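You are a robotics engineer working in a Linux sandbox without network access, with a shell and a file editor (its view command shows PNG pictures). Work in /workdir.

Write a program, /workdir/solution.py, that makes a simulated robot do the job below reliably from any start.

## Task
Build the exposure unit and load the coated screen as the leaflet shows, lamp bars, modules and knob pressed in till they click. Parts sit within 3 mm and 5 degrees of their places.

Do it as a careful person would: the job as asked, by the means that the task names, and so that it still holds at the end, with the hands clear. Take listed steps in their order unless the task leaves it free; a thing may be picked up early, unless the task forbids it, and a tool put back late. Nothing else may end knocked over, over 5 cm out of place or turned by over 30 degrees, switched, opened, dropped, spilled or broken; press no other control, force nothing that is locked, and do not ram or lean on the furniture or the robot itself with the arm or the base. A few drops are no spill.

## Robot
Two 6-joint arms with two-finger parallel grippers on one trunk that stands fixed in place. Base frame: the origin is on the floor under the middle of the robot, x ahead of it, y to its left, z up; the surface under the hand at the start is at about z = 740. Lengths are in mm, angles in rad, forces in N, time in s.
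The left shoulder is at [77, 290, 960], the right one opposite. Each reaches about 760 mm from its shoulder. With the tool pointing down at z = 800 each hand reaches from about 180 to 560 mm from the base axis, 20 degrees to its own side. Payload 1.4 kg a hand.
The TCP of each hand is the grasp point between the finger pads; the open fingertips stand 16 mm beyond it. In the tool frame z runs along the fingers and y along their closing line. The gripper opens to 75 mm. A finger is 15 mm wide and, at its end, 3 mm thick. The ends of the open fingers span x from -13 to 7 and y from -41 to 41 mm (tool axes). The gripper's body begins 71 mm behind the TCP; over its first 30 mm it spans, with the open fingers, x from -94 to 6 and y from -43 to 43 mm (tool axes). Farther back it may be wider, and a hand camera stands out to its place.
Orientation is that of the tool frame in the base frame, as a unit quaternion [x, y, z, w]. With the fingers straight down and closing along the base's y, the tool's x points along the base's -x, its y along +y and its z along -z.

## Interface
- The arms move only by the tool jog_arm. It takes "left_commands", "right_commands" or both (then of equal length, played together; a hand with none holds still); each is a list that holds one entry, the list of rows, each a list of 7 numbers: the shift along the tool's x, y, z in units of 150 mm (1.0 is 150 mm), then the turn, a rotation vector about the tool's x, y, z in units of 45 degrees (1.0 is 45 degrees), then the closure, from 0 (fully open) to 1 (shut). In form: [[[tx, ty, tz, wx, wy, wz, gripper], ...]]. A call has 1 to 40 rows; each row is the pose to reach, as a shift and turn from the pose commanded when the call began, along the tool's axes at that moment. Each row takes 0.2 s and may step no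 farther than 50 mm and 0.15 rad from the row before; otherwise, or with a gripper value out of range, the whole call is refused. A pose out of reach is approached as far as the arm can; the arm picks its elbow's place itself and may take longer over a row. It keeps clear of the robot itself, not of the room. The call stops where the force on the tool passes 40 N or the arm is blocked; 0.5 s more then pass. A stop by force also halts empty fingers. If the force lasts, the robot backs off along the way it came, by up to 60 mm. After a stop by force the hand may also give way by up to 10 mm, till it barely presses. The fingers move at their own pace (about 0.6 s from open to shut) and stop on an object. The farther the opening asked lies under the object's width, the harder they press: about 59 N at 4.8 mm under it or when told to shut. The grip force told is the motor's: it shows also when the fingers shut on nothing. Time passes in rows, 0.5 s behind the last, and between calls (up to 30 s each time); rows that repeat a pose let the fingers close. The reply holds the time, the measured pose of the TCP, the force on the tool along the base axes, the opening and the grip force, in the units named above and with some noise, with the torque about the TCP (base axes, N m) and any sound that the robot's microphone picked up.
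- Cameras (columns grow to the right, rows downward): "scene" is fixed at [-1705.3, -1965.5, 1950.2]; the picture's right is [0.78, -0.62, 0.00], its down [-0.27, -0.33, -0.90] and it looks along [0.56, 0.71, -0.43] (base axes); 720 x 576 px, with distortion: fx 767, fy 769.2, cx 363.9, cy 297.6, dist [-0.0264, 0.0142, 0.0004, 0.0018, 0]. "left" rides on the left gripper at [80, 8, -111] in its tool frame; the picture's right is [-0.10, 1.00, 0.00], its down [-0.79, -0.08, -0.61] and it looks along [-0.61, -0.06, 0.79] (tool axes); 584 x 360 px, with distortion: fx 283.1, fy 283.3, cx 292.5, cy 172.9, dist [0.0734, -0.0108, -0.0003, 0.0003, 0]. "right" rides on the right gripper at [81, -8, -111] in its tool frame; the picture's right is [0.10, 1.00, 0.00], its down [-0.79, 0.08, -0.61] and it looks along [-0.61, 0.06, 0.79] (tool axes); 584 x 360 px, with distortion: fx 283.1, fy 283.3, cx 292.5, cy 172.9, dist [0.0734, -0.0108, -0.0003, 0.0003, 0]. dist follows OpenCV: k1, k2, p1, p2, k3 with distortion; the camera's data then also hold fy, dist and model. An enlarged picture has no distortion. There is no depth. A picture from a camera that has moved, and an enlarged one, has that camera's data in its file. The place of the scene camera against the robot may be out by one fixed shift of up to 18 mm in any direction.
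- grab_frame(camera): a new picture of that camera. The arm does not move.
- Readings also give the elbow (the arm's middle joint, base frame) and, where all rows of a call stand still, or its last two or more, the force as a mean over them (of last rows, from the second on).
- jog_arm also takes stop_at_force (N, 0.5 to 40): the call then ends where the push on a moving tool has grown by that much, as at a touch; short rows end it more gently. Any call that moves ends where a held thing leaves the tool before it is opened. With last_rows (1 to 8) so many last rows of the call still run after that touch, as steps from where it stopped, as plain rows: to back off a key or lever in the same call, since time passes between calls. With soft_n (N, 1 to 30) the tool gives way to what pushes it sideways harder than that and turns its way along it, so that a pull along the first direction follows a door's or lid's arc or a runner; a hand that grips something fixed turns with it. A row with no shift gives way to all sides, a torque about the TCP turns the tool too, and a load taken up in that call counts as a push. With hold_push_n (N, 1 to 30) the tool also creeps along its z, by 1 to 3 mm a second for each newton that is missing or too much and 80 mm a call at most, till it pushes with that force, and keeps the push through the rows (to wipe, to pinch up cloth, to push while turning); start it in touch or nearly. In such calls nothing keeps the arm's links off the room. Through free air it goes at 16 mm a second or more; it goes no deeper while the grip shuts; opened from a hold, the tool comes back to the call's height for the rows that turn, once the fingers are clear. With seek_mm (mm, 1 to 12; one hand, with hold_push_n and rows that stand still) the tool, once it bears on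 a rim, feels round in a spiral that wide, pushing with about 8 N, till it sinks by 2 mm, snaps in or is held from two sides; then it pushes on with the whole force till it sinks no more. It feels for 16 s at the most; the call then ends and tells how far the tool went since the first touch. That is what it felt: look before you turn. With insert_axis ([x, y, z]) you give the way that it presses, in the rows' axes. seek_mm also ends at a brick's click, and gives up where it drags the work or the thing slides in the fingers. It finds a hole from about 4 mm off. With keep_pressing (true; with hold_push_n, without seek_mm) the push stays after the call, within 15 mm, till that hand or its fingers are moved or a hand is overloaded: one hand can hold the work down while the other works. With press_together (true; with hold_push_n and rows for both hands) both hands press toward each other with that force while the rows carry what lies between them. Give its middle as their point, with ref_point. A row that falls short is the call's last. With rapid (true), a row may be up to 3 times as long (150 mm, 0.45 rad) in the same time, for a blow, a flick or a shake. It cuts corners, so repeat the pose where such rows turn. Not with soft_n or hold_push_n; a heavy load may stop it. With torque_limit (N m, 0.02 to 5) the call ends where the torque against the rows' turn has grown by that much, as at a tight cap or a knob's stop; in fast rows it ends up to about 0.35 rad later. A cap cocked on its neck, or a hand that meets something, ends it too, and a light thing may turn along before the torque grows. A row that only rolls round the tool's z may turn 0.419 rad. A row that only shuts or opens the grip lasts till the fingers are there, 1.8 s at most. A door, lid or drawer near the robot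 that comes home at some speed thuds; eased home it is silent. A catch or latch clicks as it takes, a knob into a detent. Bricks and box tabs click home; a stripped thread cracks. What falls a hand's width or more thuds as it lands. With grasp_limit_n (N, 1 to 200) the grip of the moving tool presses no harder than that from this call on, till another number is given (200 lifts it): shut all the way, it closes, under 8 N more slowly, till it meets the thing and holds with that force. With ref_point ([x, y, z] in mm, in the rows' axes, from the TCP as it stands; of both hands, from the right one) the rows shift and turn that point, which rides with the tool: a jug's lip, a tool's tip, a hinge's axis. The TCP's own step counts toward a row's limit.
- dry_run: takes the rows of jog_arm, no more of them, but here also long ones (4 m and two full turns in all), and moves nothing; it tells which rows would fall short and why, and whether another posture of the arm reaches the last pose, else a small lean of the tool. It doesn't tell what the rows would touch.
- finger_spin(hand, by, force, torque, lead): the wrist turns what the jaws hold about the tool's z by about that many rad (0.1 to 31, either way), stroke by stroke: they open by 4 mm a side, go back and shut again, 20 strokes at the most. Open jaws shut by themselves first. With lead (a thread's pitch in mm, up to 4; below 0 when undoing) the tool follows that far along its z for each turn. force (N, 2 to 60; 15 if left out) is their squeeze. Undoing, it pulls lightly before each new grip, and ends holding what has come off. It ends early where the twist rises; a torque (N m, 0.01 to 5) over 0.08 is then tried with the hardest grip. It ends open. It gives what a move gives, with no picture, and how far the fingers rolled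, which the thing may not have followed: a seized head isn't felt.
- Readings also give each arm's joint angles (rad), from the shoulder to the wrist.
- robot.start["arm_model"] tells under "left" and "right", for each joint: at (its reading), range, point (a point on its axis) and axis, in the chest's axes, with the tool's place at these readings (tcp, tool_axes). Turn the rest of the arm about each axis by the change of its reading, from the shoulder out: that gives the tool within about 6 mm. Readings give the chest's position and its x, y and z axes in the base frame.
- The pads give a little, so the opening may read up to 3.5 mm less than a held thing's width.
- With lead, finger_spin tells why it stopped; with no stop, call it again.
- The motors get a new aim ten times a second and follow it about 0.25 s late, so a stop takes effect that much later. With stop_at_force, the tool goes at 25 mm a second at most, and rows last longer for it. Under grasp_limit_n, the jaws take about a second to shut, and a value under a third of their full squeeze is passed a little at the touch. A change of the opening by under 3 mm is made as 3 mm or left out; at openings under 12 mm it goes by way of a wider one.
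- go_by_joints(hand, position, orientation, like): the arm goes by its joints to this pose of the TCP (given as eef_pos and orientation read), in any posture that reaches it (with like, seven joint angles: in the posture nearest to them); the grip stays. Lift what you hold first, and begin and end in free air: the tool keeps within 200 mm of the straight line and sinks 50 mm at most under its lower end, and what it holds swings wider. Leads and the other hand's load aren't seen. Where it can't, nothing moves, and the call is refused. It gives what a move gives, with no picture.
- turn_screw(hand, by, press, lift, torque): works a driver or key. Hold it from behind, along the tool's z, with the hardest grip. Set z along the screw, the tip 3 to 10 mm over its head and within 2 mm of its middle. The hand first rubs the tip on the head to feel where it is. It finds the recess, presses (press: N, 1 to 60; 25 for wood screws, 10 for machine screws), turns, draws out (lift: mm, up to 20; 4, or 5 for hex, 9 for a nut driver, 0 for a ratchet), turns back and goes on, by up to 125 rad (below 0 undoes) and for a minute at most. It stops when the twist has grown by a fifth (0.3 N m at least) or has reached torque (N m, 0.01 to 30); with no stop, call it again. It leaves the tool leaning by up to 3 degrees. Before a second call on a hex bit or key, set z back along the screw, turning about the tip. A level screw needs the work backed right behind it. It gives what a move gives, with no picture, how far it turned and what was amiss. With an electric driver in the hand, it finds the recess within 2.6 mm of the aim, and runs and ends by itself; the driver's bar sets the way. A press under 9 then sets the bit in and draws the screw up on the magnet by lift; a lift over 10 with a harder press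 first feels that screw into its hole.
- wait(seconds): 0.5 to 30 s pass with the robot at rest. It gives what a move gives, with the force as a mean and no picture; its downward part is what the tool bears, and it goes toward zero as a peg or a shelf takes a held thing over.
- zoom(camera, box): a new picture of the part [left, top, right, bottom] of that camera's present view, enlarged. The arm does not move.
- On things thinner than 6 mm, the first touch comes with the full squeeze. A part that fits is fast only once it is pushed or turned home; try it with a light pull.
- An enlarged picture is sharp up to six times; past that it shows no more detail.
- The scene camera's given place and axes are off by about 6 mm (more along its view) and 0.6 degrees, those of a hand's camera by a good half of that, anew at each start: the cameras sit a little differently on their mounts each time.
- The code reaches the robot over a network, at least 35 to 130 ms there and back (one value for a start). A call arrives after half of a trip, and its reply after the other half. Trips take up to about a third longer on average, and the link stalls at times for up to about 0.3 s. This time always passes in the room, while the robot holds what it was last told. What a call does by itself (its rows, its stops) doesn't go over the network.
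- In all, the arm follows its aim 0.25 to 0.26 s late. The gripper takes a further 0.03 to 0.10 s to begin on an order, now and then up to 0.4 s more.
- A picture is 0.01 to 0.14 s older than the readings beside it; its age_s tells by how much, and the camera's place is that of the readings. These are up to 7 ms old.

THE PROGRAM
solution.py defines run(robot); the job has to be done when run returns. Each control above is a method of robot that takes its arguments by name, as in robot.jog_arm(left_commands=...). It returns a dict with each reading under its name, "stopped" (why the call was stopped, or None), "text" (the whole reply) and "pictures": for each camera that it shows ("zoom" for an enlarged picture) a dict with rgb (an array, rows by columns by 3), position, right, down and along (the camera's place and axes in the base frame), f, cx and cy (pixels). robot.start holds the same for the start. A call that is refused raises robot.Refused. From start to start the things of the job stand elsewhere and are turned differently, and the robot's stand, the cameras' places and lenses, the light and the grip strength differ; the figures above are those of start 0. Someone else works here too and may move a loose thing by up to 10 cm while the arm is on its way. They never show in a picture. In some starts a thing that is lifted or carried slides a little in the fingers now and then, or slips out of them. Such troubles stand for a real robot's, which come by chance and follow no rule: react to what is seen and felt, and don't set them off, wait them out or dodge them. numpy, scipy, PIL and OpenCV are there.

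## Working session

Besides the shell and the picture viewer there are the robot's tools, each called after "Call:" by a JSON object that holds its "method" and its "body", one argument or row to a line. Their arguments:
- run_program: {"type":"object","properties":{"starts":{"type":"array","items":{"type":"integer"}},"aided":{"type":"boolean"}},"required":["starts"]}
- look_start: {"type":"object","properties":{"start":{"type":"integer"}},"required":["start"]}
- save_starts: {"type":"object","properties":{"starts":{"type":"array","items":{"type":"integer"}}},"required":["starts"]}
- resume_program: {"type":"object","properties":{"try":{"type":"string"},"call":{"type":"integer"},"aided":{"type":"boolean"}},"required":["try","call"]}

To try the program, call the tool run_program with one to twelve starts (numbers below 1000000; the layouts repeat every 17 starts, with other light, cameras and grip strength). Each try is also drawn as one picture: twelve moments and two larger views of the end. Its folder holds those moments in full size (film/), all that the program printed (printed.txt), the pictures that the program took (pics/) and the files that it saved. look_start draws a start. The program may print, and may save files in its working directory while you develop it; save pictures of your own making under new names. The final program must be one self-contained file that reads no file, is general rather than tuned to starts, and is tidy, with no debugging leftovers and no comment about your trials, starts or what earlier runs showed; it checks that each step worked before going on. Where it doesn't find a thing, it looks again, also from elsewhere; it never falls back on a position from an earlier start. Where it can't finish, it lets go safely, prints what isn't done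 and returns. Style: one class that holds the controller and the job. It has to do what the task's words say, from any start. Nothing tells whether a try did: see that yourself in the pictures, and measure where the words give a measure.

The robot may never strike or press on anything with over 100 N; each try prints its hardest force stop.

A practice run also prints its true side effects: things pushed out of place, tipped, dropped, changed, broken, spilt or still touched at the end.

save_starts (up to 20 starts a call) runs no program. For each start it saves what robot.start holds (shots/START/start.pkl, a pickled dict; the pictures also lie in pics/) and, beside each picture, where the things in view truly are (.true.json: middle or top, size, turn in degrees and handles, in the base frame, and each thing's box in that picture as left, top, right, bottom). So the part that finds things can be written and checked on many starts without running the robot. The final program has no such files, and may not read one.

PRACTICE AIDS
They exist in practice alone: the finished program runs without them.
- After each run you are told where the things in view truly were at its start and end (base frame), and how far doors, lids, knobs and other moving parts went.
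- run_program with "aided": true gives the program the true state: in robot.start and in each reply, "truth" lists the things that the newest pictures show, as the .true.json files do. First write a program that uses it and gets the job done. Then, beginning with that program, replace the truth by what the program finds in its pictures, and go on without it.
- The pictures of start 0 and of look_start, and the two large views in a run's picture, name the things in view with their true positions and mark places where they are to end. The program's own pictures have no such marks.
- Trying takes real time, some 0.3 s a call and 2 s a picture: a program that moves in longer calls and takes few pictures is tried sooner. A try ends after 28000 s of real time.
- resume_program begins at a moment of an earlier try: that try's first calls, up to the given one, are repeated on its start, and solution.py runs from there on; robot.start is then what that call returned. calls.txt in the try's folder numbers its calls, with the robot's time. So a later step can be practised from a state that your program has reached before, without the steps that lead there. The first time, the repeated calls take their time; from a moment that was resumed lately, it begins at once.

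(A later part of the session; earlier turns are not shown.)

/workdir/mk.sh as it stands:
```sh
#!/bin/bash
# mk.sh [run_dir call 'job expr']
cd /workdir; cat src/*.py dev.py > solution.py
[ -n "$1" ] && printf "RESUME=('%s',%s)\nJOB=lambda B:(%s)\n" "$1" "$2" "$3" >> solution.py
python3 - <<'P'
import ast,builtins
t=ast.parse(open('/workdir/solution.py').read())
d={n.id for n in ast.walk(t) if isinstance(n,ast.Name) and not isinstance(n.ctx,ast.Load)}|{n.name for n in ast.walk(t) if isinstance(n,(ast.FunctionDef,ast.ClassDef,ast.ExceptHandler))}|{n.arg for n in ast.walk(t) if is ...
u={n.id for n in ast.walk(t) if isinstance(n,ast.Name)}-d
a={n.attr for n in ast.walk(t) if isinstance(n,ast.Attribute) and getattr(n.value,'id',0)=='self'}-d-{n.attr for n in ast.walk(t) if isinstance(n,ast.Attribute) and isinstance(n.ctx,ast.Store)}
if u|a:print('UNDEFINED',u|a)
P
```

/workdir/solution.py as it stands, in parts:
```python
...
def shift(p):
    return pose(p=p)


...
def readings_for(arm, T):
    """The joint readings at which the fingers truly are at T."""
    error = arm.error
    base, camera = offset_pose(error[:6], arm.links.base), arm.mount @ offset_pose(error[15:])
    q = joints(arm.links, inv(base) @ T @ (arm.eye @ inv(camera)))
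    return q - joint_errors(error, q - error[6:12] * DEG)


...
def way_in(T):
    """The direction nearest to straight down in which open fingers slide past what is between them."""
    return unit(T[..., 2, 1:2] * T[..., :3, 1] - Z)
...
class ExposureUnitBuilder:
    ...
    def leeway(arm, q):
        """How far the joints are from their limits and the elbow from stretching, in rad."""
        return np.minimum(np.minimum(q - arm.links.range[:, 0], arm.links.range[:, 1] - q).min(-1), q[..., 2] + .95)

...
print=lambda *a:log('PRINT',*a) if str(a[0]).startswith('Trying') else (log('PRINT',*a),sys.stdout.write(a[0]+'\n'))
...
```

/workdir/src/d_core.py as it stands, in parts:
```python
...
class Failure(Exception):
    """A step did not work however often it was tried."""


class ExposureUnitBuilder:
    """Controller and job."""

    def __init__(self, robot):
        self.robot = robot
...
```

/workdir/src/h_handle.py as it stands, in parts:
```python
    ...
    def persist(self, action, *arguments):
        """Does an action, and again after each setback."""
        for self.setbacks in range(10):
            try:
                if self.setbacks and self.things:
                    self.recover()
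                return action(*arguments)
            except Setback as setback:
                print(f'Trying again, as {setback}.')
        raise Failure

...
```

```bash
cd /workdir && awk 'length>135{print FILENAME": "FNR": "$0}' src/*.py; cat src/c_vision.py | head -300
```

```text
src/g_plan.py: 118:                     leeway = np.min([self.leeway(arm, readings_for(arm, shift(-up * way_in(poses)) @ poses)) for up in (0, 45)], axis=0)
src/h_handle.py: 325:             cost = np.abs(out_of_line) / 15 + 5 * (1 + T[:, 2, 2]) + 12 * np.maximum(0, .4 - leeway) + 100 * ((room < 0) | (leeway < 0))
# ---------------------------------------------------------------- matching models to pictures

def project(picture, points):
    """Pixels of points given in the camera's frame."""
    return picture.centre + picture.focal * points[..., :2] / np.maximum(points[..., 2:], 5)


def sample(image, pixels):
    return cv2.remap(image, pixels.astype(np.float32), None, cv2.INTER_LINEAR, borderMode=cv2.BORDER_REPLICATE)


def cover(mask, picture, corners, margin=0):
    """Marks what a convex body hides; corners are in the camera's frame."""
    corners = corners[corners[:, 2] > 10]
    if len(corners) > 2:
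        polygon = cv2.convexHull(project(picture, corners).round().astype(np.int32))
        cv2.fillConvexPoly(mask, polygon, 1)
        cv2.polylines(mask, [polygon], True, 1, 1 + int(2 * margin * picture.focal / corners[:, 2].mean()))


def blocked(mask, pixels):
    column, row = np.moveaxis(np.clip(pixels, 0, np.subtract(mask.shape[::-1], 1)).astype(int), -1, 0)
    return mask[row, column] > 0


def edge_candidates(picture, hiders, model, T, reach):
    """Steps in colour within reach pixels across the outline of a model at T in the camera's frame."""
    points, normals, index = outline(model, inv(T)[:3, 3])
    seen = apply(T, points)
    pixels = project(picture, seen)
    free = (seen[:, 2] > 30) & ~blocked(picture.mask, pixels)
    for other, from_camera in hiders:
        passed, leave = crossings(other, apply(from_camera, seen[free]), from_camera[:3, 3])
        free[free] = ~(passed & (leave > .01)).any(1)
    if free.sum() < 4:
        return None
    points, normals, index, pixels = points[free], normals[free], index[free], pixels[free]
    edges = model.edges[index]
    along = unit(project(picture, apply(T, points + .1 * edges['along'])) - pixels)
    across = along[:, ::-1] * [1, -1]
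    across *= np.sign(((project(picture, apply(T, points + .1 * normals)) - pixels) * across).sum(1))[:, None]
    steps = np.arange(-reach - 3.0, reach + 4)
    comb = pixels[:, None] + steps[:, None] * across[:, None]
    colour = sum(sample(picture.image, comb + k * along[:, None]) for k in (-1.5, 0, 1.5)) / 3
    slope = norm(colour[:, 3:-1] - colour[:, 1:-3], axis=2)
    before, peak, after = slope[:, :-2], slope[:, 1:-1], slope[:, 2:]
    ratio = np.log((colour[:, 1:-5] + 12) / (colour[:, 5:-1] + 12))
    weights = WEIGHTS[edges['material']][:, None]
    contrast = np.where(weights.any(2), (ratio * weights).sum(2), norm(ratio, axis=2) / 2)
    return Record(points=points, pixels=pixels, across=across, index=index, weight=edges['weight'], share=free.mean(),
                  offset=steps[3:-3] + np.clip((before - after) / (2 * (before - 2 * peak + after) - 1e-6), -.5, .5),
                  strength=np.clip(contrast * 12 - .2, 0, 1) * (peak > before) * (peak >= after) * peak / (peak + 5))


def pull_of(match, T, centre):
    """Normal equations of one view, for the model's six freedoms and the camera's two sideways ones."""
    points = apply(T, match.points)
    seen = apply(match.A, points) + match.slip
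    miss = match.offset - ((project(match.picture, seen) - match.pixels) * match.across).sum(1)[:, None]
    chance = match.strength * np.exp(-.5 * (miss / match.width) ** 2)
    total = chance.sum(1)
    match.miss, match.found, match.crisp = (chance * miss).sum(1) / (total + 1e-9), total / (total + .15), chance.max(1)
    pull = np.c_[match.across, -(match.across * seen[:, :2]).sum(1) / seen[:, 2]] * match.picture.focal / seen[:, 2:]
    match.pull = pull @ match.A[:3, :3]
    J = np.c_[match.pull, np.cross(points - apply(T, centre), match.pull), pull[:, :2]]
    weighted = J.T * (match.found * match.weight / match.variance)
    return weighted @ J, weighted @ match.miss


def fit(views, model, T, prior, blurs=(3, 2, 1.2, .7, .4), expected=None, slack=.01):
    """Pulls a model onto the edges in views: (picture, things that may hide it, T's frame in the camera's).

    prior is the information that holds T to expected, blurs are the shrinking capture ranges in mm, and slack
    is how far each camera may be from its given place."""
    expected = T if expected is None else expected
    result = Record(T=T, information=np.zeros((6, 6)), score=0.0, share=0.0, sought=0.0, merit=-1.0, matches=[])
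    slips = np.zeros((len(views), 3))
    for blur in blurs:
        matches = []
        for (picture, hiders, A), slip in zip(views, slips):
            scale = picture.focal / max(apply(A @ T, model.centre)[2], 100)
            width = max(blur * scale, 1.1)
            match = edge_candidates(picture, hiders, model, shift(slip) @ A @ T, int(2.5 * width) + 1)
            if match:
                match.picture, match.A, match.slip, match.width = picture, A, slip, width
                match.variance = (.2 + (.2 * scale) ** 2 + (width / 4) ** 2) * (1 + match.weight.sum() / 50)
                matches.append(match)
        if not matches:
            return result
        for _ in range(3):
            H, g = np.eye(6 + 2 * len(matches)) / slack ** 2, np.zeros(6 + 2 * len(matches))
            H[:6, :6], g[:6] = prior, prior @ difference(expected, T, model.centre)
            g[6:] = -np.concatenate([match.slip[:2] for match in matches]) / slack ** 2
            for k, match in enumerate(matches):
                rows, (own_H, own_g) = np.r_[:6, 6 + 2 * k, 7 + 2 * k], pull_of(match, T, model.centre)
                H[np.ix_(rows, rows)] += own_H
                g[rows] += own_g
            step = np.linalg.solve(H, g)
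            T = nudged(T, step[:6], model.centre)
            for match, change in zip(matches, step[6:].reshape(-1, 2)):
                match.slip[:2] += change
        sought = sum(match.weight.sum() for match in matches)
        result = Record(T=T, information=np.linalg.inv(np.linalg.inv(H)[:6, :6]), matches=matches,
                        score=sum(match.weight @ np.clip(match.crisp / .25, 0, 1) for match in matches) / sought,
                        merit=sum(match.weight @ match.crisp for match in matches) - .25 * sought, sought=sought,
                        share=sum(match.share for match in matches))
    return result


def coloured(image, colours):
    """Where an image, divided by the mats' colour, has one of these colours."""
    red, green, blue = np.moveaxis(np.log(image + .06), -1, 0)
    values = np.stack([(red + green + blue) / 3, red - green, blue - green], axis=-1)[..., None, :]
    low, high = np.moveaxis(colours, -1, 0)
    return ((values > low) & (values < high)).all(-1).any(-1)


def silhouette(picture, model, T):
    mask = np.zeros_like(picture.mask)
    for body in model.bodies:
        cover(mask, picture, apply(inv(picture.T) @ T, body.corners))
    return mask


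def top_view(picture, mask, corner, size, cell, height):
    """The picture as seen from above on a level plane (first index x), and where it is blind."""
    grid = corner + cell * np.moveaxis(np.indices(size), 0, -1)
    seen = apply(inv(picture.T), np.dstack([grid, np.full(size, height)]))
    pixels = project(picture, seen)
    return sample(picture.image, pixels), blocked(mask, pixels) | (seen[..., 2] < 30)


def edge_maps(image, blind, wanted):
    """How well each cell, give or take one, suits an edge of each material facing each of 16 ways."""
    logs = np.log(cv2.GaussianBlur(image, (0, 0), .6) + 12)
    slope = np.stack([cv2.Sobel(logs, -1, *order) for order in ((0, 1), (1, 0))]) / -4
    strongest = np.take_along_axis(slope, norm(slope, axis=0).argmax(-1)[None, ..., None], -1)[..., 0]
    ways = (rz(np.arange(16) * 22.5) @ X)[:, :2].astype(np.float32)
    maps = []
    for weights in WEIGHTS:
        step = slope @ weights if weights.any() else strongest
        facing = np.tensordot(ways, step, 1)
        facing = facing if weights.any() else np.abs(facing)
        value = (np.clip(facing / .15 - .15, 0, 1) * (facing > .92 * norm(step, axis=0)) * wanted).astype(np.uint8)
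        maps += [np.where(blind, np.uint8(35), cv2.dilate(layer, None)) for layer in value]
    return np.array(maps)


def scan(picture, mask, model, rests, region, cell, colours=None):
    """Tries a model in each resting pose all over a region (low and high corner).

    Gives (score, pose) of the best upright and the best lying try in each tile, the likeliest first."""
    height, tile = TABLE + 18, int(np.clip(2000 / model.size[2], 28 * cell, 120) / cell)
    border = int((norm(model.size) / 2 + 90) / cell)
    tiles = np.ceil((region[1] - region[0]) / (tile * cell)).astype(int)
    corner = region[0] - border * cell
    image, blind = top_view(picture, mask, corner, tuple(tiles * tile + 2 * border), cell, height)
    wanted = np.full(blind.shape, 100, np.uint8)
    if colours:
        wanted *= coloured(image / picture.arm.mat_colour, colours) & ~blind
        wanted = cv2.dilate(cv2.erode(wanted, np.ones((2, 2))), np.ones((7, 7)))
    windows = sliding_window_view(edge_maps(image, blind, wanted), (tile, tile), axis=(1, 2))
    eye, results = picture.T[:3, 3], []
    for first in border + tile * np.array(list(np.ndindex(*tiles))):
        middle = np.r_[corner + cell * (first + tile / 2), TABLE + 6]
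        square = np.s_[first[0]:first[0] + tile, first[1]:first[1] + tile]
        if blind[square].mean() > .9 or unit(eye - middle)[2] < .45 or (cell < 3 and not wanted[square].any()):
            continue
        best = [(0, None)] * 2
        for T in shift(middle) @ rests:
            points, normals, index = outline(model, apply(inv(T), eye))
            some = slice(None, None, 1 + len(index) // 90)
            rays = apply(T, points[some]) - eye
            spots = (eye + rays * (height - eye[2]) / rays[:, 2:] - middle)[:, :2] / cell
            spots = first + np.clip(spots, -border, border).round().astype(int)
            way = (heading(normals[some] @ T[:3, :3].T) / 22.5).round().astype(int) % 16
            total = windows[model.edges['material'][index[some]] * 16 + way, *spots.T].sum(0, dtype=np.uint16)
            _, score, _, (j, i) = cv2.minMaxLoc(cv2.GaussianBlur(total, (3, 3), .5) / (100 * len(way)))
            upright = int(T[2, 2] > .9)
            if score > best[upright][0]:
                best[upright] = score, shift(cell * np.array([i - tile / 2, j - tile / 2, 0])) @ T
        results += best
    return sorted((result for result in results if result[0] > .4), key=lambda result: -result[0])


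# ---------------------------------------------------------------- height maps

MAP_CORNER, MAP_SIZE, MAP_CELL = np.array([100, -800]), (420, 900), 2.0


def map_index(points):
    index = np.clip((points[..., :2] - MAP_CORNER) / MAP_CELL + .5, 0, np.subtract(MAP_SIZE, 1)).astype(int)
    return index[..., 0], index[..., 1]


def height_map(placed):
    """The top surface of the table with these (model, pose) on it."""
    heights = np.full(MAP_SIZE, TABLE, np.float32)
    for model, T in placed:
        for body in model.bodies:
            area = tuple(slice(index.min(), index.max() + 1) for index in map_index(apply(T, body.corners)))
            planes = body.planes @ inv(T)
            slope = np.where(np.abs(planes[:, 2]) < 1e-4, 1e-4, planes[:, 2])
            level = -((MAP_CORNER + MAP_CELL * np.moveaxis(np.mgrid[area], 0, -1)) @ planes[:, :2].T + planes[:, 3]) / slope
            top, bottom = level[..., slope > 0].min(-1), level[..., slope < 0].max(-1)
            heights[area] = np.maximum(heights[area], np.where(top >= bottom, top, 0))
    return heights


def widened(heights, radius):
    return cv2.dilate(heights, cv2.getStructuringElement(cv2.MORPH_ELLIPSE, (1 + 2 * round(radius / MAP_CELL),) * 2))


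def headroom(heights, points):
    """How far the nearest of these rows of points is above the surface."""
    return (points[..., 2] - heights[map_index(points)]).min(-1)


def lattice(xs, ys, zs):
    return np.stack(np.meshgrid(xs, ys, zs), axis=-1).reshape(-1, 3).astype(float)


def hand_points():
    """Points on the shut fingers, and on the gripper's body, wrist and camera."""
    lines = [([-6, .1, 15], [6, .1, 15.5], 4), ([-6, 2.5, 14], [7, 2.5, 14], 4), ([-6, .1, 15], [-50, .1, -43], 10),
             ([8, .1, 14], [9, .1, -45], 8), ([8, 2, 14], [8, 7, -13], 5), ([8, 7, -13], [9, 24, -55], 7),
             ([-6, 2.5, 14], [-16, 7, -13], 5), ([-16, 7, -13], [-37, 24, -55], 7), ([-70, 24, -65], [5, 24, -65], 6)]
    finger = np.vstack([np.linspace(*entry) for entry in lines])
    bulk = [lattice(np.linspace(-94, 6, 6), np.linspace(-45, 45, 5), [-71]), lattice([-94], [-45, 0, 45], [-100]),
            lattice([66, 96], [-22, 0, 22], [-98, -125]), lattice([-129, -85, -44, 0, 41], [-32, 32], [-138, -195])]
    return np.vstack([finger, finger * [1, -1, 1]]), np.vstack(bulk)


FINGERS, BULK = hand_points()


def fingers_at(T, opening):
    """Points on the fingers for tool poses and their openings."""
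    spread = np.asarray(opening)[..., None, None] / 2 * np.sign(FINGERS[:, 1:2])
    return apply(T, FINGERS) + spread * T[..., None, :3, 1]


# ---------------------------------------------------------------- grasps

PADS = 9 * Z
STRAIGHT = [(np.eye(3), 16, 0), (np.eye(3), 8, 1.5)]
# How the hand may stand against a grasp: its turn, how much wider than the part it opens, and the cost.
# A small part turns square as the fingers shut on it, and one let go on an edge drops onto its face.
ASKEW = [(rx(a) @ rz(b), 18, 2 + (abs(a) + abs(b)) / 8) for a in range(-16, 17, 8) for b in range(-18, 19, 9) if a or b]
TIPPED = [(ry(a), 8, abs(a) / 8) for a in (-24, -12, 12, 24)]
NARROW = [(np.eye(3), 3, 4)]
STANCE = np.dtype([('arm', int), ('spot', int), ('family', int), ('tool', float, (4, 4)), ('grasp', float, (4, 4)),
                   ('width', float), ('margin', float), ('sight', float), ('cost', float)])


def grasps(kind):
    """Tool poses in a part's frame; those that differ only by the part's symmetry share a family."""
    part, rows = PARTS[kind], []
    for axis, width, point in part.grips:
        turns = {'x': [rz(90)], 'y': [rz(0)], 'z': [rx(90)], 'any': rz(np.arange(0, 180, 15))}[axis]
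        flaw = .04 * norm(point - SHAPES[kind].centre)
        for R in (R @ rz(flip) @ DOWN for R in turns for flip in (0, 180)[:1 + any(point[:2])]):
            # The screen is held near a corner, so that the camera sees past it.
            middle = point + R @ X * (np.abs(R @ X) @ SHAPES[kind].size / 2 - 42) * (kind == 'screen')
            rows += [(pose(R @ ry(lean), middle) @ shift(-PADS - back * Z), width, flaw + back / 3)
                     for lean in np.arange(-180, 180, 7.5) for back in (0, 2.5)[:1 + int(kind == 'post')]]
    T, width, flaw = map(np.array, zip(*rows))
    twins = pose(rz(np.arange(0, 360, part.period or 7.5)))
    family = np.tile(np.arange(len(rows)), len(twins))
    return Record(T=np.concatenate(twins[:, None] @ T), family=family, width=width[family],
                  flaw=(flaw - flaw.min())[family])


def least(values, index, size):
    """The least value under each index."""
    result = np.full(size, np.inf)
    np.minimum.at(result, index, values)
    return result


def way_in(T):
    """The direction nearest to straight down in which open fingers slide past what is between them."""
    return unit(T[..., 2, 1:2] * T[..., :3, 1] - Z)
```

```bash
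cd /workdir && python3 - <<'P'
import re
def sub(f,a,b,n=1):
    s=open(f).read(); assert s.count(a)==n,(f,a,s.count(a)); open(f,'w').write(s.replace(a,b))
sub('src/g_plan.py',"""leeway = np.min([self.leeway(arm, readings_for(arm, shift(-up * way_in(poses)) @ poses)) for up in (0, 45)], axis=0)""",
"""leeway = np.min([self.leeway(arm, readings_for(arm, shift(-up * way_in(poses)) @ poses))
                                     for up in (0, 45)], axis=0)""")
sub('src/h_handle.py',"""cost = np.abs(out_of_line) / 15 + 5 * (1 + T[:, 2, 2]) + 12 * np.maximum(0, .4 - leeway) + 100 * ((room < 0) | (leeway < 0))""",
"""cost = (np.abs(out_of_line) / 15 + 5 * (1 + T[:, 2, 2]) + 12 * np.maximum(0, .4 - leeway)
                    + 100 * ((room < 0) | (leeway < 0)))""")
sub('src/d_core.py','''    """A step did not work however often it was tried."""

''','''    """A step did not work however often it was tried."""


# A fit or a plan that is left with nothing to work on counts as a setback too.
SETBACKS = (Setback, ValueError, cv2.error)

''')
sub('src/h_handle.py','except Setback as setback:','except SETBACKS as setback:',3)
P
./mk.sh; cat src/*.py > solution.py; python3 -c "import solution; print(solution.SETBACKS)"; grep -n "SETBACKS\|Setback as" solution.py; grep -n "truth\|open(\|pickle\|import " solution.py; mkdir -p old/v051; cp src/*.py old/v051/; cp solution.py old/solution_051.py; md5sum solution.py; df -h . | tail -1
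```

```text
(<class 'solution.Setback'>, <class 'ValueError'>, <class 'cv2.error'>)
787:SETBACKS = (Setback, ValueError, cv2.error)
1920:            except SETBACKS as setback:
2006:        except SETBACKS as setback:
2014:            except SETBACKS as setback:
7:import re
8:from types import SimpleNamespace as Record
10:import cv2
11:import numpy as np
12:from numpy.lib.stride_tricks import sliding_window_view
13:from numpy.linalg import norm
14:from scipy.optimize import least_squares
15:from scipy.spatial import ConvexHull
16:from scipy.spatial.transform import Rotation
f6f12c1396c39002832175aa7c5b899c  solution.py
/dev/vda        252G  4.7G   77G   6% /
```

Call:
{"method": "run_program", "body": {
  "starts": [400,401,402,403,404,405,406,407,408,409,410,411],
  "aided": false
}}

```text
start 400: the program ran to its end; ended at 1651 s after 990 calls; force stops 0; side effects: none; picture: runs/051_start400/film.png
truly, at the start (base frame, mm): exposure unit case middle [509.0, 236.0, 759.0], turned 0.0 degrees; corner post middle [634.0, 416.0, 780.0], turned 71.0 degrees; corner post middle [594.0, 378.0, 780.0], turned -70.0 degrees; corner post middle [334.0, 266.0, 771.0], turned -17.0 degrees; corner post middle [409.0, 344.0, 767.0], turned -125.0 degrees; framed glass pane middle [617.0, 578.0, 755.0], turned -41.0 degrees; coated screen middle [378.0, 532.0, 758.0], turned -116.0 degrees; pressure pad middle [617.0, -51.0, 780.0], turned -89.0 degrees; ring weight middle [622.0, -223.0, 760.0], turned 101.0 degrees; lamp bar middle [532.0, -54.0, 757.0], turned -89.0 degrees; lamp bar middle [490.0, -65.0, 757.0], turned 85.0 degrees; lamp bar middle [444.0, -56.0, 757.0], turned -89.0 degrees; lamp bar middle [400.0, -57.0, 757.0],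 turned -89.0 degrees; lamp driver middle [460.0, -166.0, 764.0], turned 147.0 degrees; cooling fan middle [330.0, -22.0, 758.0], turned 13.0 degrees; switch module middle [443.0, -231.0, 760.0], turned 138.0 degrees
truly, at the end (base frame, mm): exposure unit case middle [485.0, 238.0, 759.0], turned 2.0 degrees; corner post middle [529.0, 310.0, 783.0], turned -99.0 degrees; corner post middle [361.0, 163.0, 783.0], turned -48.0 degrees; corner post middle [357.0, 305.0, 783.0], turned 11.0 degrees; framed glass pane middle [446.0, 237.0, 813.0], turned -178.0 degrees; coated screen middle [446.0, 237.0, 819.0], turned -178.0 degrees; pressure pad middle [445.0, 237.0, 843.0], turned -178.0 degrees; ring weight middle [445.0, 238.0, 845.0], turned -37.0 degrees; lamp bar middle [444.0, 291.0, 760.0], turned 1.0 degrees; lamp bar middle [445.0, 255.0, 760.0], turned 1.0 degrees; lamp bar middle [446.0, 219.0, 760.0], turned 1.0 degrees; lamp bar middle [447.0, 183.0, 760.0], turned 1.0 degrees; lamp driver middle [583.0, 308.0, 781.0], turned -178.0 degrees; cooling fan middle [585.0, 253.0, 775.0], turned 91.0 degrees; timer knob middle [609.0, 179.0, 776.0], turned -80.0 degrees; red peg middle [370.0, -456.0, 748.0], turned -8.0 degrees
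Trying again, as the left arm was stopped (stopped in row 1 (left hand): the arm was blocked; the commanded pose is now the measured one).
The unit is built and the screen is loaded.

start 401: the program ran to its end; ended at 1567 s after 942 calls; force stops 0; side effects: none; picture: runs/051_start401/film.png
truly, at the start (base frame, mm): exposure unit case middle [477.0, 25.0, 759.0], turned 0.0 degrees; corner post middle [573.0, 222.0, 780.0], turned 34.0 degrees; corner post middle [345.0, 280.0, 780.0], turned -109.0 degrees; corner post middle [279.0, 182.0, 748.0], turned -1.0 degrees; corner post middle [264.0, 408.0, 771.0], turned 73.0 degrees; framed glass pane middle [567.0, 406.0, 755.0], turned 149.0 degrees; coated screen middle [355.0, 380.0, 758.0], turned -90.0 degrees; pressure pad middle [576.0, -204.0, 780.0], turned -90.0 degrees; ring weight middle [554.0, -314.0, 760.0], turned 1.0 degrees; lamp bar middle [491.0, -205.0, 757.0], turned -90.0 degrees; lamp bar middle [443.0, -176.0, 757.0], turned -77.0 degrees; lamp bar middle [403.0, -205.0, 757.0], turned -90.0 degrees; lamp bar middle [359.0, -205.0, 757.0], turned -90.0 degrees; lamp driver middle [289.0, -352.0, 764.0], turned -104.0 degrees; cooling fan middle [577.0, -382.0, 758.0], turned 52.0 degrees; switch module middle [616.0, -291.0, 760.0], turned -74.0 degrees
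truly, at the end (base frame, mm): exposure unit case middle [453.0, 24.0, 759.0], turned 0.0 degrees; corner post middle [327.0, 95.0, 783.0], turned 161.0 degrees; corner post middle [499.0, 95.0, 783.0], turned 43.0 degrees; corner post middle [498.0, -47.0, 783.0], turned -165.0 degrees; framed glass pane middle [414.0, 25.0, 813.0], turned 180.0 degrees; coated screen middle [412.0, 23.0, 819.0], turned 0.0 degrees; pressure pad middle [411.0, 23.0, 843.0], turned 0.0 degrees; ring weight middle [411.0, 24.0, 845.0], turned -108.0 degrees; lamp bar middle [413.0, 42.0, 760.0], turned 0.0 degrees; lamp bar middle [413.0, 78.0, 760.0], turned 0.0 degrees; lamp bar middle [412.0, 6.0, 760.0], turned -180.0 degrees; lamp bar middle [412.0, -30.0, 760.0], turned -180.0 degrees; lamp driver middle [553.0, 92.0, 781.0], turned -180.0 degrees; cooling fan middle [552.0, 36.0, 775.0], turned 0.0 degrees; switch module middle [534.0, -38.0, 778.0], turned 91.0 degrees; timer knob middle [574.0, -38.0, 776.0], turned -2.0 degrees
The unit is built and the screen is loaded.

start 402: the program ran to its end; ended at 1672 s after 996 calls; force stops 0; side effects: none; picture: runs/051_start402/film.png
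truly, at the start (base frame, mm): exposure unit case middle [567.0, 105.0, 759.0], turned -88.0 degrees; corner post middle [453.0, 320.0, 780.0], turned -74.0 degrees; corner post middle [393.0, 269.0, 771.0], turned -54.0 degrees; corner post middle [334.0, 417.0, 780.0], turned 66.0 degrees; corner post middle [338.0, 372.0, 780.0], turned 92.0 degrees; framed glass pane middle [602.0, 517.0, 755.0], turned 44.0 degrees; coated screen middle [378.0, 533.0, 758.0], turned 97.0 degrees; pressure pad middle [605.0, -144.0, 780.0], turned -87.0 degrees; ring weight middle [575.0, -330.0, 759.0], turned 76.0 degrees; lamp bar middle [520.0, -149.0, 757.0], turned -87.0 degrees; lamp bar middle [340.0, -58.0, 754.0], turned -90.0 degrees; lamp bar middle [432.0, -154.0, 757.0], turned -87.0 degrees; lamp bar middle [388.0, -157.0, 757.0], turned -87.0 degrees; lamp driver middle [328.0, -321.0, 764.0], turned -167.0 degrees; cooling fan middle [497.0, -282.0, 758.0], turned 3.0 degrees; switch module middle [468.0, -330.0, 760.0], turned 58.0 degrees
truly, at the end (base frame, mm): exposure unit case middle [541.0, 107.0, 759.0], turned -87.0 degrees; corner post middle [463.0, 228.0, 783.0], turned 149.0 degrees; corner post middle [614.0, 65.0, 783.0], turned 59.0 degrees; corner post middle [473.0, 57.0, 783.0], turned 57.0 degrees; corner post middle [605.0, 237.0, 783.0], turned -8.0 degrees; framed glass pane middle [540.0, 146.0, 813.0], turned -87.0 degrees; coated screen middle [540.0, 147.0, 819.0], turned -87.0 degrees; pressure pad middle [539.0, 148.0, 843.0], turned -87.0 degrees; ring weight middle [539.0, 147.0, 845.0], turned 102.0 degrees; lamp bar middle [521.0, 145.0, 760.0], turned -86.0 degrees; lamp bar middle [593.0, 150.0, 760.0], turned -87.0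 degrees; lamp bar middle [557.0, 147.0, 760.0], turned -87.0 degrees; lamp bar middle [485.0, 143.0, 760.0], turned -86.0 degrees; lamp driver middle [615.0, 11.0, 781.0], turned -87.0 degrees; cooling fan middle [559.0, 7.0, 775.0], turned -176.0 degrees; switch module middle [484.0, 21.0, 778.0], turned 94.0 degrees
The unit is built and the screen is loaded.

start 403: the program ran to its end; ended at 1241 s after 715 calls; force stops 0; side effects: none; picture: runs/051_start403/film.png
truly, at the start (base frame, mm): exposure unit case middle [356.0, -1.0, 759.0], turned -100.0 degrees; corner post middle [266.0, 345.0, 771.0], turned -157.0 degrees; corner post middle [421.0, 192.0, 780.0], turned 3.0 degrees; corner post middle [262.0, 278.0, 771.0], turned -123.0 degrees; corner post middle [326.0, 208.0, 780.0], turned -120.0 degrees; framed glass pane middle [548.0, 351.0, 755.0], turned 62.0 degrees; coated screen middle [355.0, 330.0, 758.0], turned -90.0 degrees; pressure pad middle [570.0, -240.0, 780.0], turned -90.0 degrees; ring weight middle [571.0, -409.0, 760.0], turned -159.0 degrees; lamp bar middle [314.0, -287.0, 757.0], turned -92.0 degrees; lamp bar middle [441.0, -240.0, 757.0], turned -90.0 degrees; lamp bar middle [397.0, -240.0, 757.0], turned -90.0 degrees; lamp bar middle [353.0, -240.0, 757.0], turned -90.0 degrees; lamp driver middle [417.0, -434.0, 761.0], turned -44.0 degrees; cooling fan middle [390.0, -354.0, 758.0], turned 90.0 degrees; switch module middle [286.0, -388.0, 760.0], turned 5.0 degrees
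truly, at the end (base frame, mm): exposure unit case middle [356.0, -1.0, 759.0], turned -100.0 degrees; corner post middle [278.0, -34.0, 783.0], turned 7.0 degrees; corner post middle [308.0, 136.0, 783.0], turned 27.0 degrees; corner post middle [418.0, -59.0, 783.0], turned -113.0 degrees; corner post middle [448.0, 111.0, 783.0], turned -27.0 degrees; framed glass pane middle [363.0, 38.0, 813.0], turned -100.0 degrees; coated screen middle [364.0, 39.0, 819.0], turned -100.0 degrees; pressure pad middle [363.0, 40.0, 843.0], turned 80.0 degrees; ring weight middle [363.0, 39.0, 845.0], turned -93.0 degrees; lamp bar middle [416.0, 29.0, 760.0], turned -100.0 degrees; lamp bar middle [345.0, 41.0, 760.0], turned -100.0 degrees; lamp bar middle [381.0, 35.0, 760.0], turned -100.0 degrees; lamp bar middle [310.0, 48.0, 760.0], turned -100.0 degrees; lamp driver middle [406.0, -111.0, 781.0], turned 80.0 degrees; cooling fan middle [351.0, -102.0, 775.0], turned 171.0 degrees; switch module middle [281.0, -71.0, 778.0], turned 80.0 degrees
The unit is built and the screen is loaded.

start 404: the program ran to its end; ended at 1681 s after 1013 calls; force stops 0; side effects: none; picture: runs/051_start404/film.png
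truly, at the start (base frame, mm): exposure unit case middle [425.0, 42.0, 759.0], turned 20.0 degrees; corner post middle [345.0, 178.0, 748.0], turned -4.0 degrees; corner post middle [593.0, 216.0, 780.0], turned -119.0 degrees; corner post middle [493.0, 210.0, 780.0], turned -88.0 degrees; corner post middle [393.0, 322.0, 780.0], turned -15.0 degrees; framed glass pane middle [584.0, 410.0, 755.0], turned -141.0 degrees; coated screen middle [352.0, 463.0, 758.0], turned 179.0 degrees; pressure pad middle [626.0, -263.0, 779.0], turned 175.0 degrees; ring weight middle [610.0, -378.0, 758.0], turned 168.0 degrees; lamp bar middle [528.0, -236.0, 757.0], turned -83.0 degrees; lamp bar middle [437.0, -201.0, 757.0], turned -96.0 degrees; lamp bar middle [393.0, -196.0, 757.0], turned -96.0 degrees; lamp bar middle [414.0, -320.0, 757.0], turned -178.0 degrees; lamp driver middle [306.0, -316.0, 764.0], turned -115.0 degrees; cooling fan middle [403.0, -373.0, 758.0], turned 167.0 degrees; switch module middle [339.0, -401.0, 752.0], turned -16.0 degrees
truly, at the end (base frame, mm): exposure unit case middle [425.0, 42.0, 759.0], turned 20.0 degrees; corner post middle [493.0, -9.0, 783.0], turned 141.0 degrees; corner post middle [444.0, 124.0, 783.0], turned 87.0 degrees; corner post middle [332.0, -68.0, 783.0], turned 63.0 degrees; corner post middle [283.0, 65.0, 783.0], turned 85.0 degrees; framed glass pane middle [389.0, 27.0, 813.0], turned -160.0 degrees; coated screen middle [387.0, 28.0, 819.0], turned -160.0 degrees; pressure pad middle [389.0, 27.0, 843.0], turned -160.0 degrees; ring weight middle [388.0, 26.0, 845.0], turned 28.0 degrees; lamp bar middle [369.0, 78.0, 760.0], turned -160.0 degrees; lamp bar middle [407.0, -23.0, 760.0], turned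 -159.0 degrees; cooling fan middle [515.0, 87.0, 775.0], turned 110.0 degrees; switch module middle [524.0, 12.0, 778.0], turned -69.0 degrees; timer knob middle [561.0, 26.0, 776.0], turned 83.0 degrees; red peg middle [330.0, -443.0, 748.0], turned -20.0 degrees; red peg middle [321.0, -532.0, 748.0], turned 6.0 degrees
Trying again, as the left arm was stopped (stopped in row 6 (left hand): the held thing left the tool; the commanded pose is now the measured one).
The unit is built and the screen is loaded.

start 405: the program ran to its end; ended at 1570 s after 925 calls; force stops 0; side effects: none; picture: runs/051_start405/film.png
truly, at the start (base frame, mm): exposure unit case middle [500.0, 0.0, 759.0], turned -90.0 degrees; corner post middle [588.0, 147.0, 770.0], turned -169.0 degrees; corner post middle [690.0, 251.0, 771.0], turned 101.0 degrees; corner post middle [356.0, 274.0, 780.0], turned -17.0 degrees; corner post middle [475.0, 147.0, 771.0], turned 147.0 degrees; framed glass pane middle [635.0, 374.0, 755.0], turned 10.0 degrees; coated screen middle [397.0, 406.0, 758.0], turned 6.0 degrees; pressure pad middle [620.0, -240.0, 780.0], turned -90.0 degrees; ring weight middle [620.0, -370.0, 760.0], turned -90.0 degrees; lamp bar middle [359.0, -225.0, 757.0], turned -85.0 degrees; lamp bar middle [490.0, -203.0, 757.0], turned -148.0 degrees; lamp bar middle [521.0, -418.0, 757.0], turned -177.0 degrees; lamp bar middle [403.0, -240.0, 757.0], turned -90.0 degrees; lamp driver middle [537.0, -354.0, 764.0], turned 133.0 degrees; cooling fan middle [689.0, -377.0, 755.0], turned -115.0 degrees; switch module middle [422.0, -351.0, 760.0], turned 145.0 degrees
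truly, at the end (base frame, mm): exposure unit case middle [470.0, 8.0, 759.0], turned -89.0 degrees; corner post middle [542.0, -36.0, 783.0], turned 110.0 degrees; corner post middle [396.0, 132.0, 783.0], turned -139.0 degrees; corner post middle [538.0, 135.0, 783.0], turned -168.0 degrees; framed glass pane middle [470.0, 47.0, 813.0], turned -89.0 degrees; coated screen middle [470.0, 47.0, 819.0], turned -88.0 degrees; pressure pad middle [469.0, 48.0, 843.0], turned -88.0 degrees; ring weight middle [469.0, 48.0, 845.0], turned -161.0 degrees; lamp bar middle [415.0, 47.0, 760.0], turned -89.0 degrees; lamp driver middle [540.0, -91.0, 781.0], turned 91.0 degrees; cooling fan middle [484.0, -92.0, 775.0], turned 91.0 degrees; red peg middle [370.0, -500.0, 748.0], turned -20.0 degrees; red peg middle [370.0, -578.0, 748.0], turned 10.0 degrees; red peg middle [370.0, -656.0, 748.0], turned -8.0 degrees; parts board middle [500.0, 295.0, 750.0], turned -90.0 degrees; parts board middle [500.0, -295.0, 744.0], turned -90.0 degrees
Trying again, as the fan is no longer where it was.
The unit is built and the screen is loaded.

start 406: the program ran to its end; ended at 1379 s after 838 calls; force stops 0; side effects: none; picture: runs/051_start406/film.png
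truly, at the start (base frame, mm): exposure unit case middle [488.0, 47.0, 759.0], turned 90.0 degrees; corner post middle [319.0, 213.0, 771.0], turned 151.0 degrees; corner post middle [525.0, 238.0, 780.0], turned -114.0 degrees; corner post middle [491.0, 288.0, 780.0], turned -56.0 degrees; corner post middle [425.0, 294.0, 780.0], turned -31.0 degrees; framed glass pane middle [582.0, 428.0, 755.0], turned 132.0 degrees; coated screen middle [353.0, 408.0, 758.0], turned -94.0 degrees; pressure pad middle [567.0, -191.0, 780.0], turned -87.0 degrees; ring weight middle [637.0, -306.0, 758.0], turned -31.0 degrees; lamp bar middle [482.0, -195.0, 757.0], turned -87.0 degrees; lamp bar middle [420.0, -220.0, 757.0], turned 54.0 degrees; lamp bar middle [301.0, -139.0, 757.0], turned 110.0 degrees; lamp bar middle [350.0, -201.0, 757.0], turned -87.0 degrees; lamp driver middle [508.0, -297.0, 764.0], turned 22.0 degrees; cooling fan middle [388.0, -308.0, 758.0], turned -168.0 degrees; switch module middle [293.0, -321.0, 760.0], turned -96.0 degrees
truly, at the end (base frame, mm): exposure unit case middle [462.0, 43.0, 759.0], turned 90.0 degrees; corner post middle [533.0, 89.0, 783.0], turned 40.0 degrees; corner post middle [392.0, 89.0, 783.0], turned -148.0 degrees; corner post middle [391.0, -83.0, 783.0], turned 10.0 degrees; framed glass pane middle [463.0, 4.0, 813.0], turned 90.0 degrees; coated screen middle [462.0, 3.0, 819.0], turned 90.0 degrees; pressure pad middle [463.0, 3.0, 843.0], turned -90.0 degrees; ring weight middle [462.0, 3.0, 845.0], turned 82.0 degrees; lamp bar middle [444.0, 3.0, 760.0], turned 90.0 degrees; lamp bar middle [516.0, 3.0, 760.0], turned 90.0 degrees; lamp bar middle [480.0, 3.0, 760.0], turned 90.0 degrees; lamp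 bar middle [408.0, 3.0, 760.0], turned -90.0 degrees; lamp driver middle [395.0, 143.0, 781.0], turned 90.0 degrees; cooling fan middle [451.0, 143.0, 775.0], turned 90.0 degrees; switch module middle [525.0, 125.0, 779.0], turned -90.0 degrees; timer knob middle [525.0, 165.0, 776.0], turned 17.0 degrees
The unit is built and the screen is loaded.

start 407: the program ran to its end; ended at 1435 s after 901 calls; force stops 0; side effects: none; picture: runs/051_start407/film.png
truly, at the start (base frame, mm): exposure unit case middle [542.0, 5.0, 759.0], turned -86.0 degrees; corner post middle [500.0, 268.0, 780.0], turned 70.0 degrees; corner post middle [419.0, 209.0, 780.0], turned -71.0 degrees; corner post middle [488.0, 229.0, 780.0], turned -56.0 degrees; corner post middle [542.0, 285.0, 780.0], turned 87.0 degrees; framed glass pane middle [615.0, 401.0, 755.0], turned -11.0 degrees; coated screen middle [398.0, 394.0, 758.0], turned 166.0 degrees; pressure pad middle [605.0, -235.0, 780.0], turned -89.0 degrees; ring weight middle [449.0, -384.0, 760.0], turned -53.0 degrees; lamp bar middle [520.0, -237.0, 757.0], turned -89.0 degrees; lamp bar middle [476.0, -238.0, 757.0], turned -89.0 degrees; lamp bar middle [432.0, -238.0, 757.0], turned -89.0 degrees; lamp bar middle [333.0, -210.0, 757.0], turned -130.0 degrees; lamp driver middle [561.0, -345.0, 764.0], turned 44.0 degrees; cooling fan middle [684.0, -422.0, 753.0], turned -49.0 degrees; switch module middle [579.0, -439.0, 752.0], turned 169.0 degrees
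truly, at the end (base frame, mm): exposure unit case middle [513.0, 14.0, 759.0], turned -85.0 degrees; corner post middle [446.0, -38.0, 783.0], turned -170.0 degrees; corner post middle [587.0, -26.0, 783.0], turned -96.0 degrees; corner post middle [572.0, 146.0, 783.0], turned -19.0 degrees; corner post middle [431.0, 133.0, 783.0], turned 112.0 degrees; framed glass pane middle [510.0, 53.0, 813.0], turned -85.0 degrees; coated screen middle [510.0, 54.0, 819.0], turned 95.0 degrees; pressure pad middle [509.0, 54.0, 843.0], turned -86.0 degrees; ring weight middle [510.0, 55.0, 845.0], turned -131.0 degrees; lamp bar middle [563.0, 59.0, 760.0], turned -85.0 degrees; lamp bar middle [491.0, 52.0, 760.0], turned -85.0 degrees; lamp bar middle [455.0, 49.0, 760.0], turned -85.0 degrees; lamp bar middle [527.0, 55.0, 760.0], turned -85.0 degrees; lamp driver middle [589.0, -80.0, 781.0], turned 95.0 degrees; cooling fan middle [533.0, -85.0, 775.0], turned 5.0 degrees; switch module middle [458.0, -73.0, 778.0], turned -85.0 degrees
Trying again, as the left arm was stopped (stopped in row 3 (left hand): the held thing left the tool; the commanded pose is now the measured one).
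The unit is built and the screen is loaded.

start 408: the program ran to its end; ended at 1601 s after 964 calls; force stops 0; side effects: none; picture: runs/051_start408/film.png
truly, at the start (base frame, mm): exposure unit case middle [464.0, 43.0, 759.0], turned -92.0 degrees; corner post middle [509.0, 194.0, 767.0], turned 175.0 degrees; corner post middle [381.0, 253.0, 780.0], turned -90.0 degrees; corner post middle [298.0, 181.0, 748.0], turned -171.0 degrees; corner post middle [290.0, 234.0, 780.0], turned -90.0 degrees; framed glass pane middle [592.0, 409.0, 755.0], turned -39.0 degrees; coated screen middle [349.0, 394.0, 758.0], turned -135.0 degrees; pressure pad middle [570.0, -190.0, 780.0], turned -90.0 degrees; ring weight middle [418.0, -314.0, 760.0], turned -16.0 degrees; lamp bar middle [485.0, -190.0, 757.0], turned -90.0 degrees; lamp bar middle [441.0, -190.0, 757.0], turned -90.0 degrees; lamp bar middle [397.0, -190.0, 757.0], turned -90.0 degrees; lamp bar middle [302.0, -247.0, 757.0], turned 179.0 degrees; lamp driver middle [637.0, -384.0, 758.0], turned -149.0 degrees; cooling fan middle [266.0, -359.0, 756.0], turned -161.0 degrees; switch module middle [520.0, -347.0, 760.0], turned -56.0 degrees
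truly, at the end (base frame, mm): exposure unit case middle [435.0, 49.0, 759.0], turned -91.0 degrees; corner post middle [363.0, 5.0, 783.0], turned 147.0 degrees; corner post middle [367.0, 177.0, 783.0], turned -13.0 degrees; corner post middle [505.0, 1.0, 783.0], turned 33.0 degrees; corner post middle [508.0, 174.0, 783.0], turned 123.0 degrees; framed glass pane middle [437.0, 89.0, 813.0], turned -91.0 degrees; coated screen middle [436.0, 91.0, 819.0], turned 89.0 degrees; pressure pad middle [435.0, 90.0, 843.0], turned -91.0 degrees; ring weight middle [435.0, 90.0, 845.0], turned 45.0 degrees; lamp bar middle [454.0, 89.0, 760.0], turned -91.0 degrees; lamp bar middle [490.0, 88.0, 760.0], turned -91.0 degrees; lamp bar middle [418.0, 90.0, 760.0], turned -91.0 degrees; lamp bar middle [382.0, 90.0, 760.0], turned -91.0 degrees; lamp driver middle [501.0, -52.0, 781.0], turned 89.0 degrees; cooling fan middle [445.0, -51.0, 775.0], turned -92.0 degrees; switch module middle [371.0, -31.0, 778.0], turned -2.0 degrees
The unit is built and the screen is loaded.

start 409: the program ran to its end; ended at 1786 s after 1122 calls; force stops 0; side effects: none; picture: runs/051_start409/film.png
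truly, at the start (base frame, mm): exposure unit case middle [533.0, 40.0, 759.0], turned -92.0 degrees; corner post middle [368.0, 211.0, 771.0], turned -28.0 degrees; corner post middle [290.0, 237.0, 780.0], turned -17.0 degrees; corner post middle [482.0, 241.0, 780.0], turned 17.0 degrees; corner post middle [415.0, 195.0, 748.0], turned 6.0 degrees; framed glass pane middle [552.0, 382.0, 755.0], turned 7.0 degrees; coated screen middle [363.0, 396.0, 758.0], turned -84.0 degrees; pressure pad middle [570.0, -190.0, 780.0], turned -90.0 degrees; ring weight middle [624.0, -380.0, 757.0], turned -143.0 degrees; lamp bar middle [485.0, -190.0, 757.0], turned -90.0 degrees; lamp bar middle [319.0, -135.0, 757.0], turned -32.0 degrees; lamp bar middle [369.0, -311.0, 757.0], turned 180.0 degrees; lamp bar middle [422.0, -398.0, 747.0], turned -10.0 degrees; lamp driver middle [498.0, -306.0, 764.0], turned 47.0 degrees; cooling fan middle [343.0, -261.0, 758.0], turned -174.0 degrees; switch module middle [445.0, -191.0, 760.0], turned -173.0 degrees
truly, at the end (base frame, mm): exposure unit case middle [503.0, 38.0, 759.0], turned -91.0 degrees; corner post middle [431.0, -6.0, 783.0], turned 167.0 degrees; corner post middle [433.0, 166.0, 783.0], turned -112.0 degrees; corner post middle [575.0, 164.0, 783.0], turned 53.0 degrees; corner post middle [573.0, -8.0, 783.0], turned 26.0 degrees; framed glass pane middle [504.0, 78.0, 813.0], turned -91.0 degrees; coated screen middle [503.0, 79.0, 819.0], turned -91.0 degrees; pressure pad middle [503.0, 79.0, 843.0], turned 89.0 degrees; ring weight middle [504.0, 79.0, 845.0], turned -114.0 degrees; lamp bar middle [521.0, 78.0, 760.0], turned -91.0 degrees; lamp bar middle [449.0, 79.0, 760.0], turned -91.0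 degrees; lamp driver middle [569.0, -63.0, 781.0], turned 89.0 degrees; cooling fan middle [513.0, -62.0, 775.0], turned 89.0 degrees; switch module middle [439.0, -43.0, 778.0], turned -1.0 degrees; red peg middle [320.0, -450.0, 748.0], turned -20.0 degrees; red peg middle [320.0, -528.0, 748.0], turned 10.0 degrees
Trying again, as the left arm was stopped (out of reach).
The unit is built and the screen is loaded.

start 410: the program ran to its end; ended at 1629 s after 990 calls; force stops 0; side effects: none; picture: runs/051_start410/film.png
truly, at the start (base frame, mm): exposure unit case middle [490.0, 104.0, 759.0], turned -89.0 degrees; corner post middle [311.0, 461.0, 771.0], turned 98.0 degrees; corner post middle [453.0, 388.0, 780.0], turned -59.0 degrees; corner post middle [343.0, 234.0, 748.0], turned 0.0 degrees; corner post middle [499.0, 310.0, 780.0], turned -92.0 degrees; framed glass pane middle [626.0, 487.0, 755.0], turned 155.0 degrees; coated screen middle [419.0, 506.0, 758.0], turned 90.0 degrees; pressure pad middle [610.0, -150.0, 780.0], turned -84.0 degrees; ring weight middle [687.0, -323.0, 758.0], turned -16.0 degrees; lamp bar middle [526.0, -159.0, 757.0], turned -84.0 degrees; lamp bar middle [482.0, -163.0, 757.0], turned -84.0 degrees; lamp bar middle [335.0, -79.0, 754.0], turned -60.0 degrees; lamp bar middle [356.0, -218.0, 757.0], turned -8.0 degrees; lamp driver middle [554.0, -324.0, 764.0], turned -25.0 degrees; cooling fan middle [474.0, -294.0, 758.0], turned -84.0 degrees; switch module middle [376.0, -327.0, 760.0], turned -176.0 degrees
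truly, at the end (base frame, mm): exposure unit case middle [465.0, 104.0, 759.0], turned -89.0 degrees; corner post middle [393.0, 229.0, 783.0], turned -78.0 degrees; corner post middle [394.0, 57.0, 783.0], turned 11.0 degrees; corner post middle [537.0, 58.0, 783.0], turned 161.0 degrees; framed glass pane middle [465.0, 143.0, 813.0], turned 91.0 degrees; coated screen middle [465.0, 144.0, 819.0], turned -89.0 degrees; pressure pad middle [466.0, 143.0, 843.0], turned 92.0 degrees; ring weight middle [465.0, 144.0, 845.0], turned 121.0 degrees; lamp bar middle [519.0, 144.0, 760.0], turned 91.0 degrees; lamp bar middle [411.0, 143.0, 760.0], turned -89.0 degrees; lamp bar middle [483.0, 144.0, 760.0], turned -89.0 degrees; lamp driver middle [534.0, 4.0, 781.0], turned -89.0 degrees; cooling fan middle [478.0, 4.0, 775.0], turned 1.0 degrees; switch module middle [404.0, 21.0, 778.0], turned -179.0 degrees; timer knob middle [404.0, -19.0, 776.0], turned -27.0 degrees; red peg middle [370.0, -400.0, 748.0], turned -20.0 degrees
The unit is built and the screen is loaded.

start 411: the program ran to its end; ended at 1423 s after 881 calls; force stops 0; side effects: none; picture: runs/051_start411/film.png
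truly, at the start (base frame, mm): exposure unit case middle [482.0, 48.0, 759.0], turned -94.0 degrees; corner post middle [387.0, 280.0, 780.0], turned 60.0 degrees; corner post middle [436.0, 266.0, 780.0], turned -89.0 degrees; corner post middle [314.0, 384.0, 771.0], turned -28.0 degrees; corner post middle [316.0, 233.0, 771.0], turned 72.0 degrees; framed glass pane middle [587.0, 412.0, 755.0], turned -79.0 degrees; coated screen middle [408.0, 393.0, 758.0], turned -89.0 degrees; pressure pad middle [623.0, -194.0, 780.0], turned -89.0 degrees; ring weight middle [658.0, -320.0, 760.0], turned -12.0 degrees; lamp bar middle [538.0, -196.0, 757.0], turned -89.0 degrees; lamp bar middle [338.0, -146.0, 757.0], turned 103.0 degrees; lamp bar middle [450.0, -198.0, 757.0], turned -89.0 degrees; lamp bar middle [406.0, -198.0, 757.0], turned -89.0 degrees; lamp driver middle [337.0, -379.0, 764.0], turned -176.0 degrees; cooling fan middle [481.0, -293.0, 758.0], turned -179.0 degrees; switch module middle [554.0, -330.0, 760.0], turned -94.0 degrees
truly, at the end (base frame, mm): exposure unit case middle [456.0, 52.0, 759.0], turned -93.0 degrees; corner post middle [383.0, 9.0, 783.0], turned -38.0 degrees; corner post middle [532.0, 175.0, 783.0], turned 79.0 degrees; corner post middle [390.0, 181.0, 783.0], turned -131.0 degrees; corner post middle [524.0, 3.0, 783.0], turned -86.0 degrees; framed glass pane middle [459.0, 93.0, 813.0], turned -93.0 degrees; coated screen middle [457.0, 93.0, 819.0], turned -92.0 degrees; pressure pad middle [458.0, 92.0, 843.0], turned -91.0 degrees; ring weight middle [458.0, 92.0, 845.0], turned 43.0 degrees; lamp bar middle [404.0, 94.0, 760.0], turned -93.0 degrees; lamp bar middle [476.0, 91.0, 760.0], turned -92.0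 degrees; lamp bar middle [512.0, 90.0, 760.0], turned -93.0 degrees; lamp bar middle [440.0, 93.0, 760.0], turned -93.0 degrees; lamp driver middle [519.0, -51.0, 781.0], turned -92.0 degrees; cooling fan middle [463.0, -48.0, 775.0], turned -2.0 degrees; switch module middle [390.0, -27.0, 778.0], turned -2.0 degrees
Trying again, as the pad is no longer where it was.
The unit is built and the screen is loaded.
```

```bash
cd /workdir; ls runs/051_start405 runs/051_start405/film; ls runs/051_start405/pics | tail -6; cat raw.py
```

```text
runs/051_start405:
calls.txt
film
film.png
pics
printed.txt
solution.py

runs/051_start405/film:
00_0s.png
01_45s.png
02_85s.png
03_159s.png
04_249s.png
05_390s.png
06_542s.png
07_747s.png
08_1025s.png
09_1200s.png
10_1403s.png
11_1570s.png
976_zoom.json
976_zoom.png
978_zoom.json
978_zoom.png
980_zoom.json
980_zoom.png
"""raw.py RUN first last step [cols] [scale]: pictures of a clean run by call number"""
import sys,glob,cv2,numpy as np
d=f'/workdir/runs/{sys.argv[1]}';a,b,st=map(int,sys.argv[2:5]);cols=int(sys.argv[5]) if len(sys.argv)>5 else 6;sc=float(sys.argv[6]) if len(sys.argv)>6 else 2.6/cols
calls=[int(l.split()[0]) for l in open(d+'/calls.txt') if 'zoom' in l];fs=sorted(glob.glob(d+'/pics/*zoom.png'),key=lambda f:int(f.split('/')[-1].split('_')[0]))
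print(len(calls),len(fs));ims=[]
for n,f in [(n,f) for n,f in zip(calls,fs) if a<=n<=b][::st]:
    im=cv2.resize(cv2.imread(f),None,fx=sc,fy=sc,interpolation=cv2.INTER_AREA);cv2.putText(im,str(n),(3,12),0,.45,(0,255,255),1);ims.append(im)
h=max(i.shape[0] for i in ims);w=max(i.shape[1] for i in ims);M=np.zeros((-(-len(ims)//cols)*h,min(cols,len(ims))*w,3),np.uint8)
for k,i in enumerate(ims):M[k//cols*h:k//cols*h+i.shape[0],k%cols*w:k%cols*w+i.shape[1]]=i
cv2.imwrite('/workdir/m.png',M)
```

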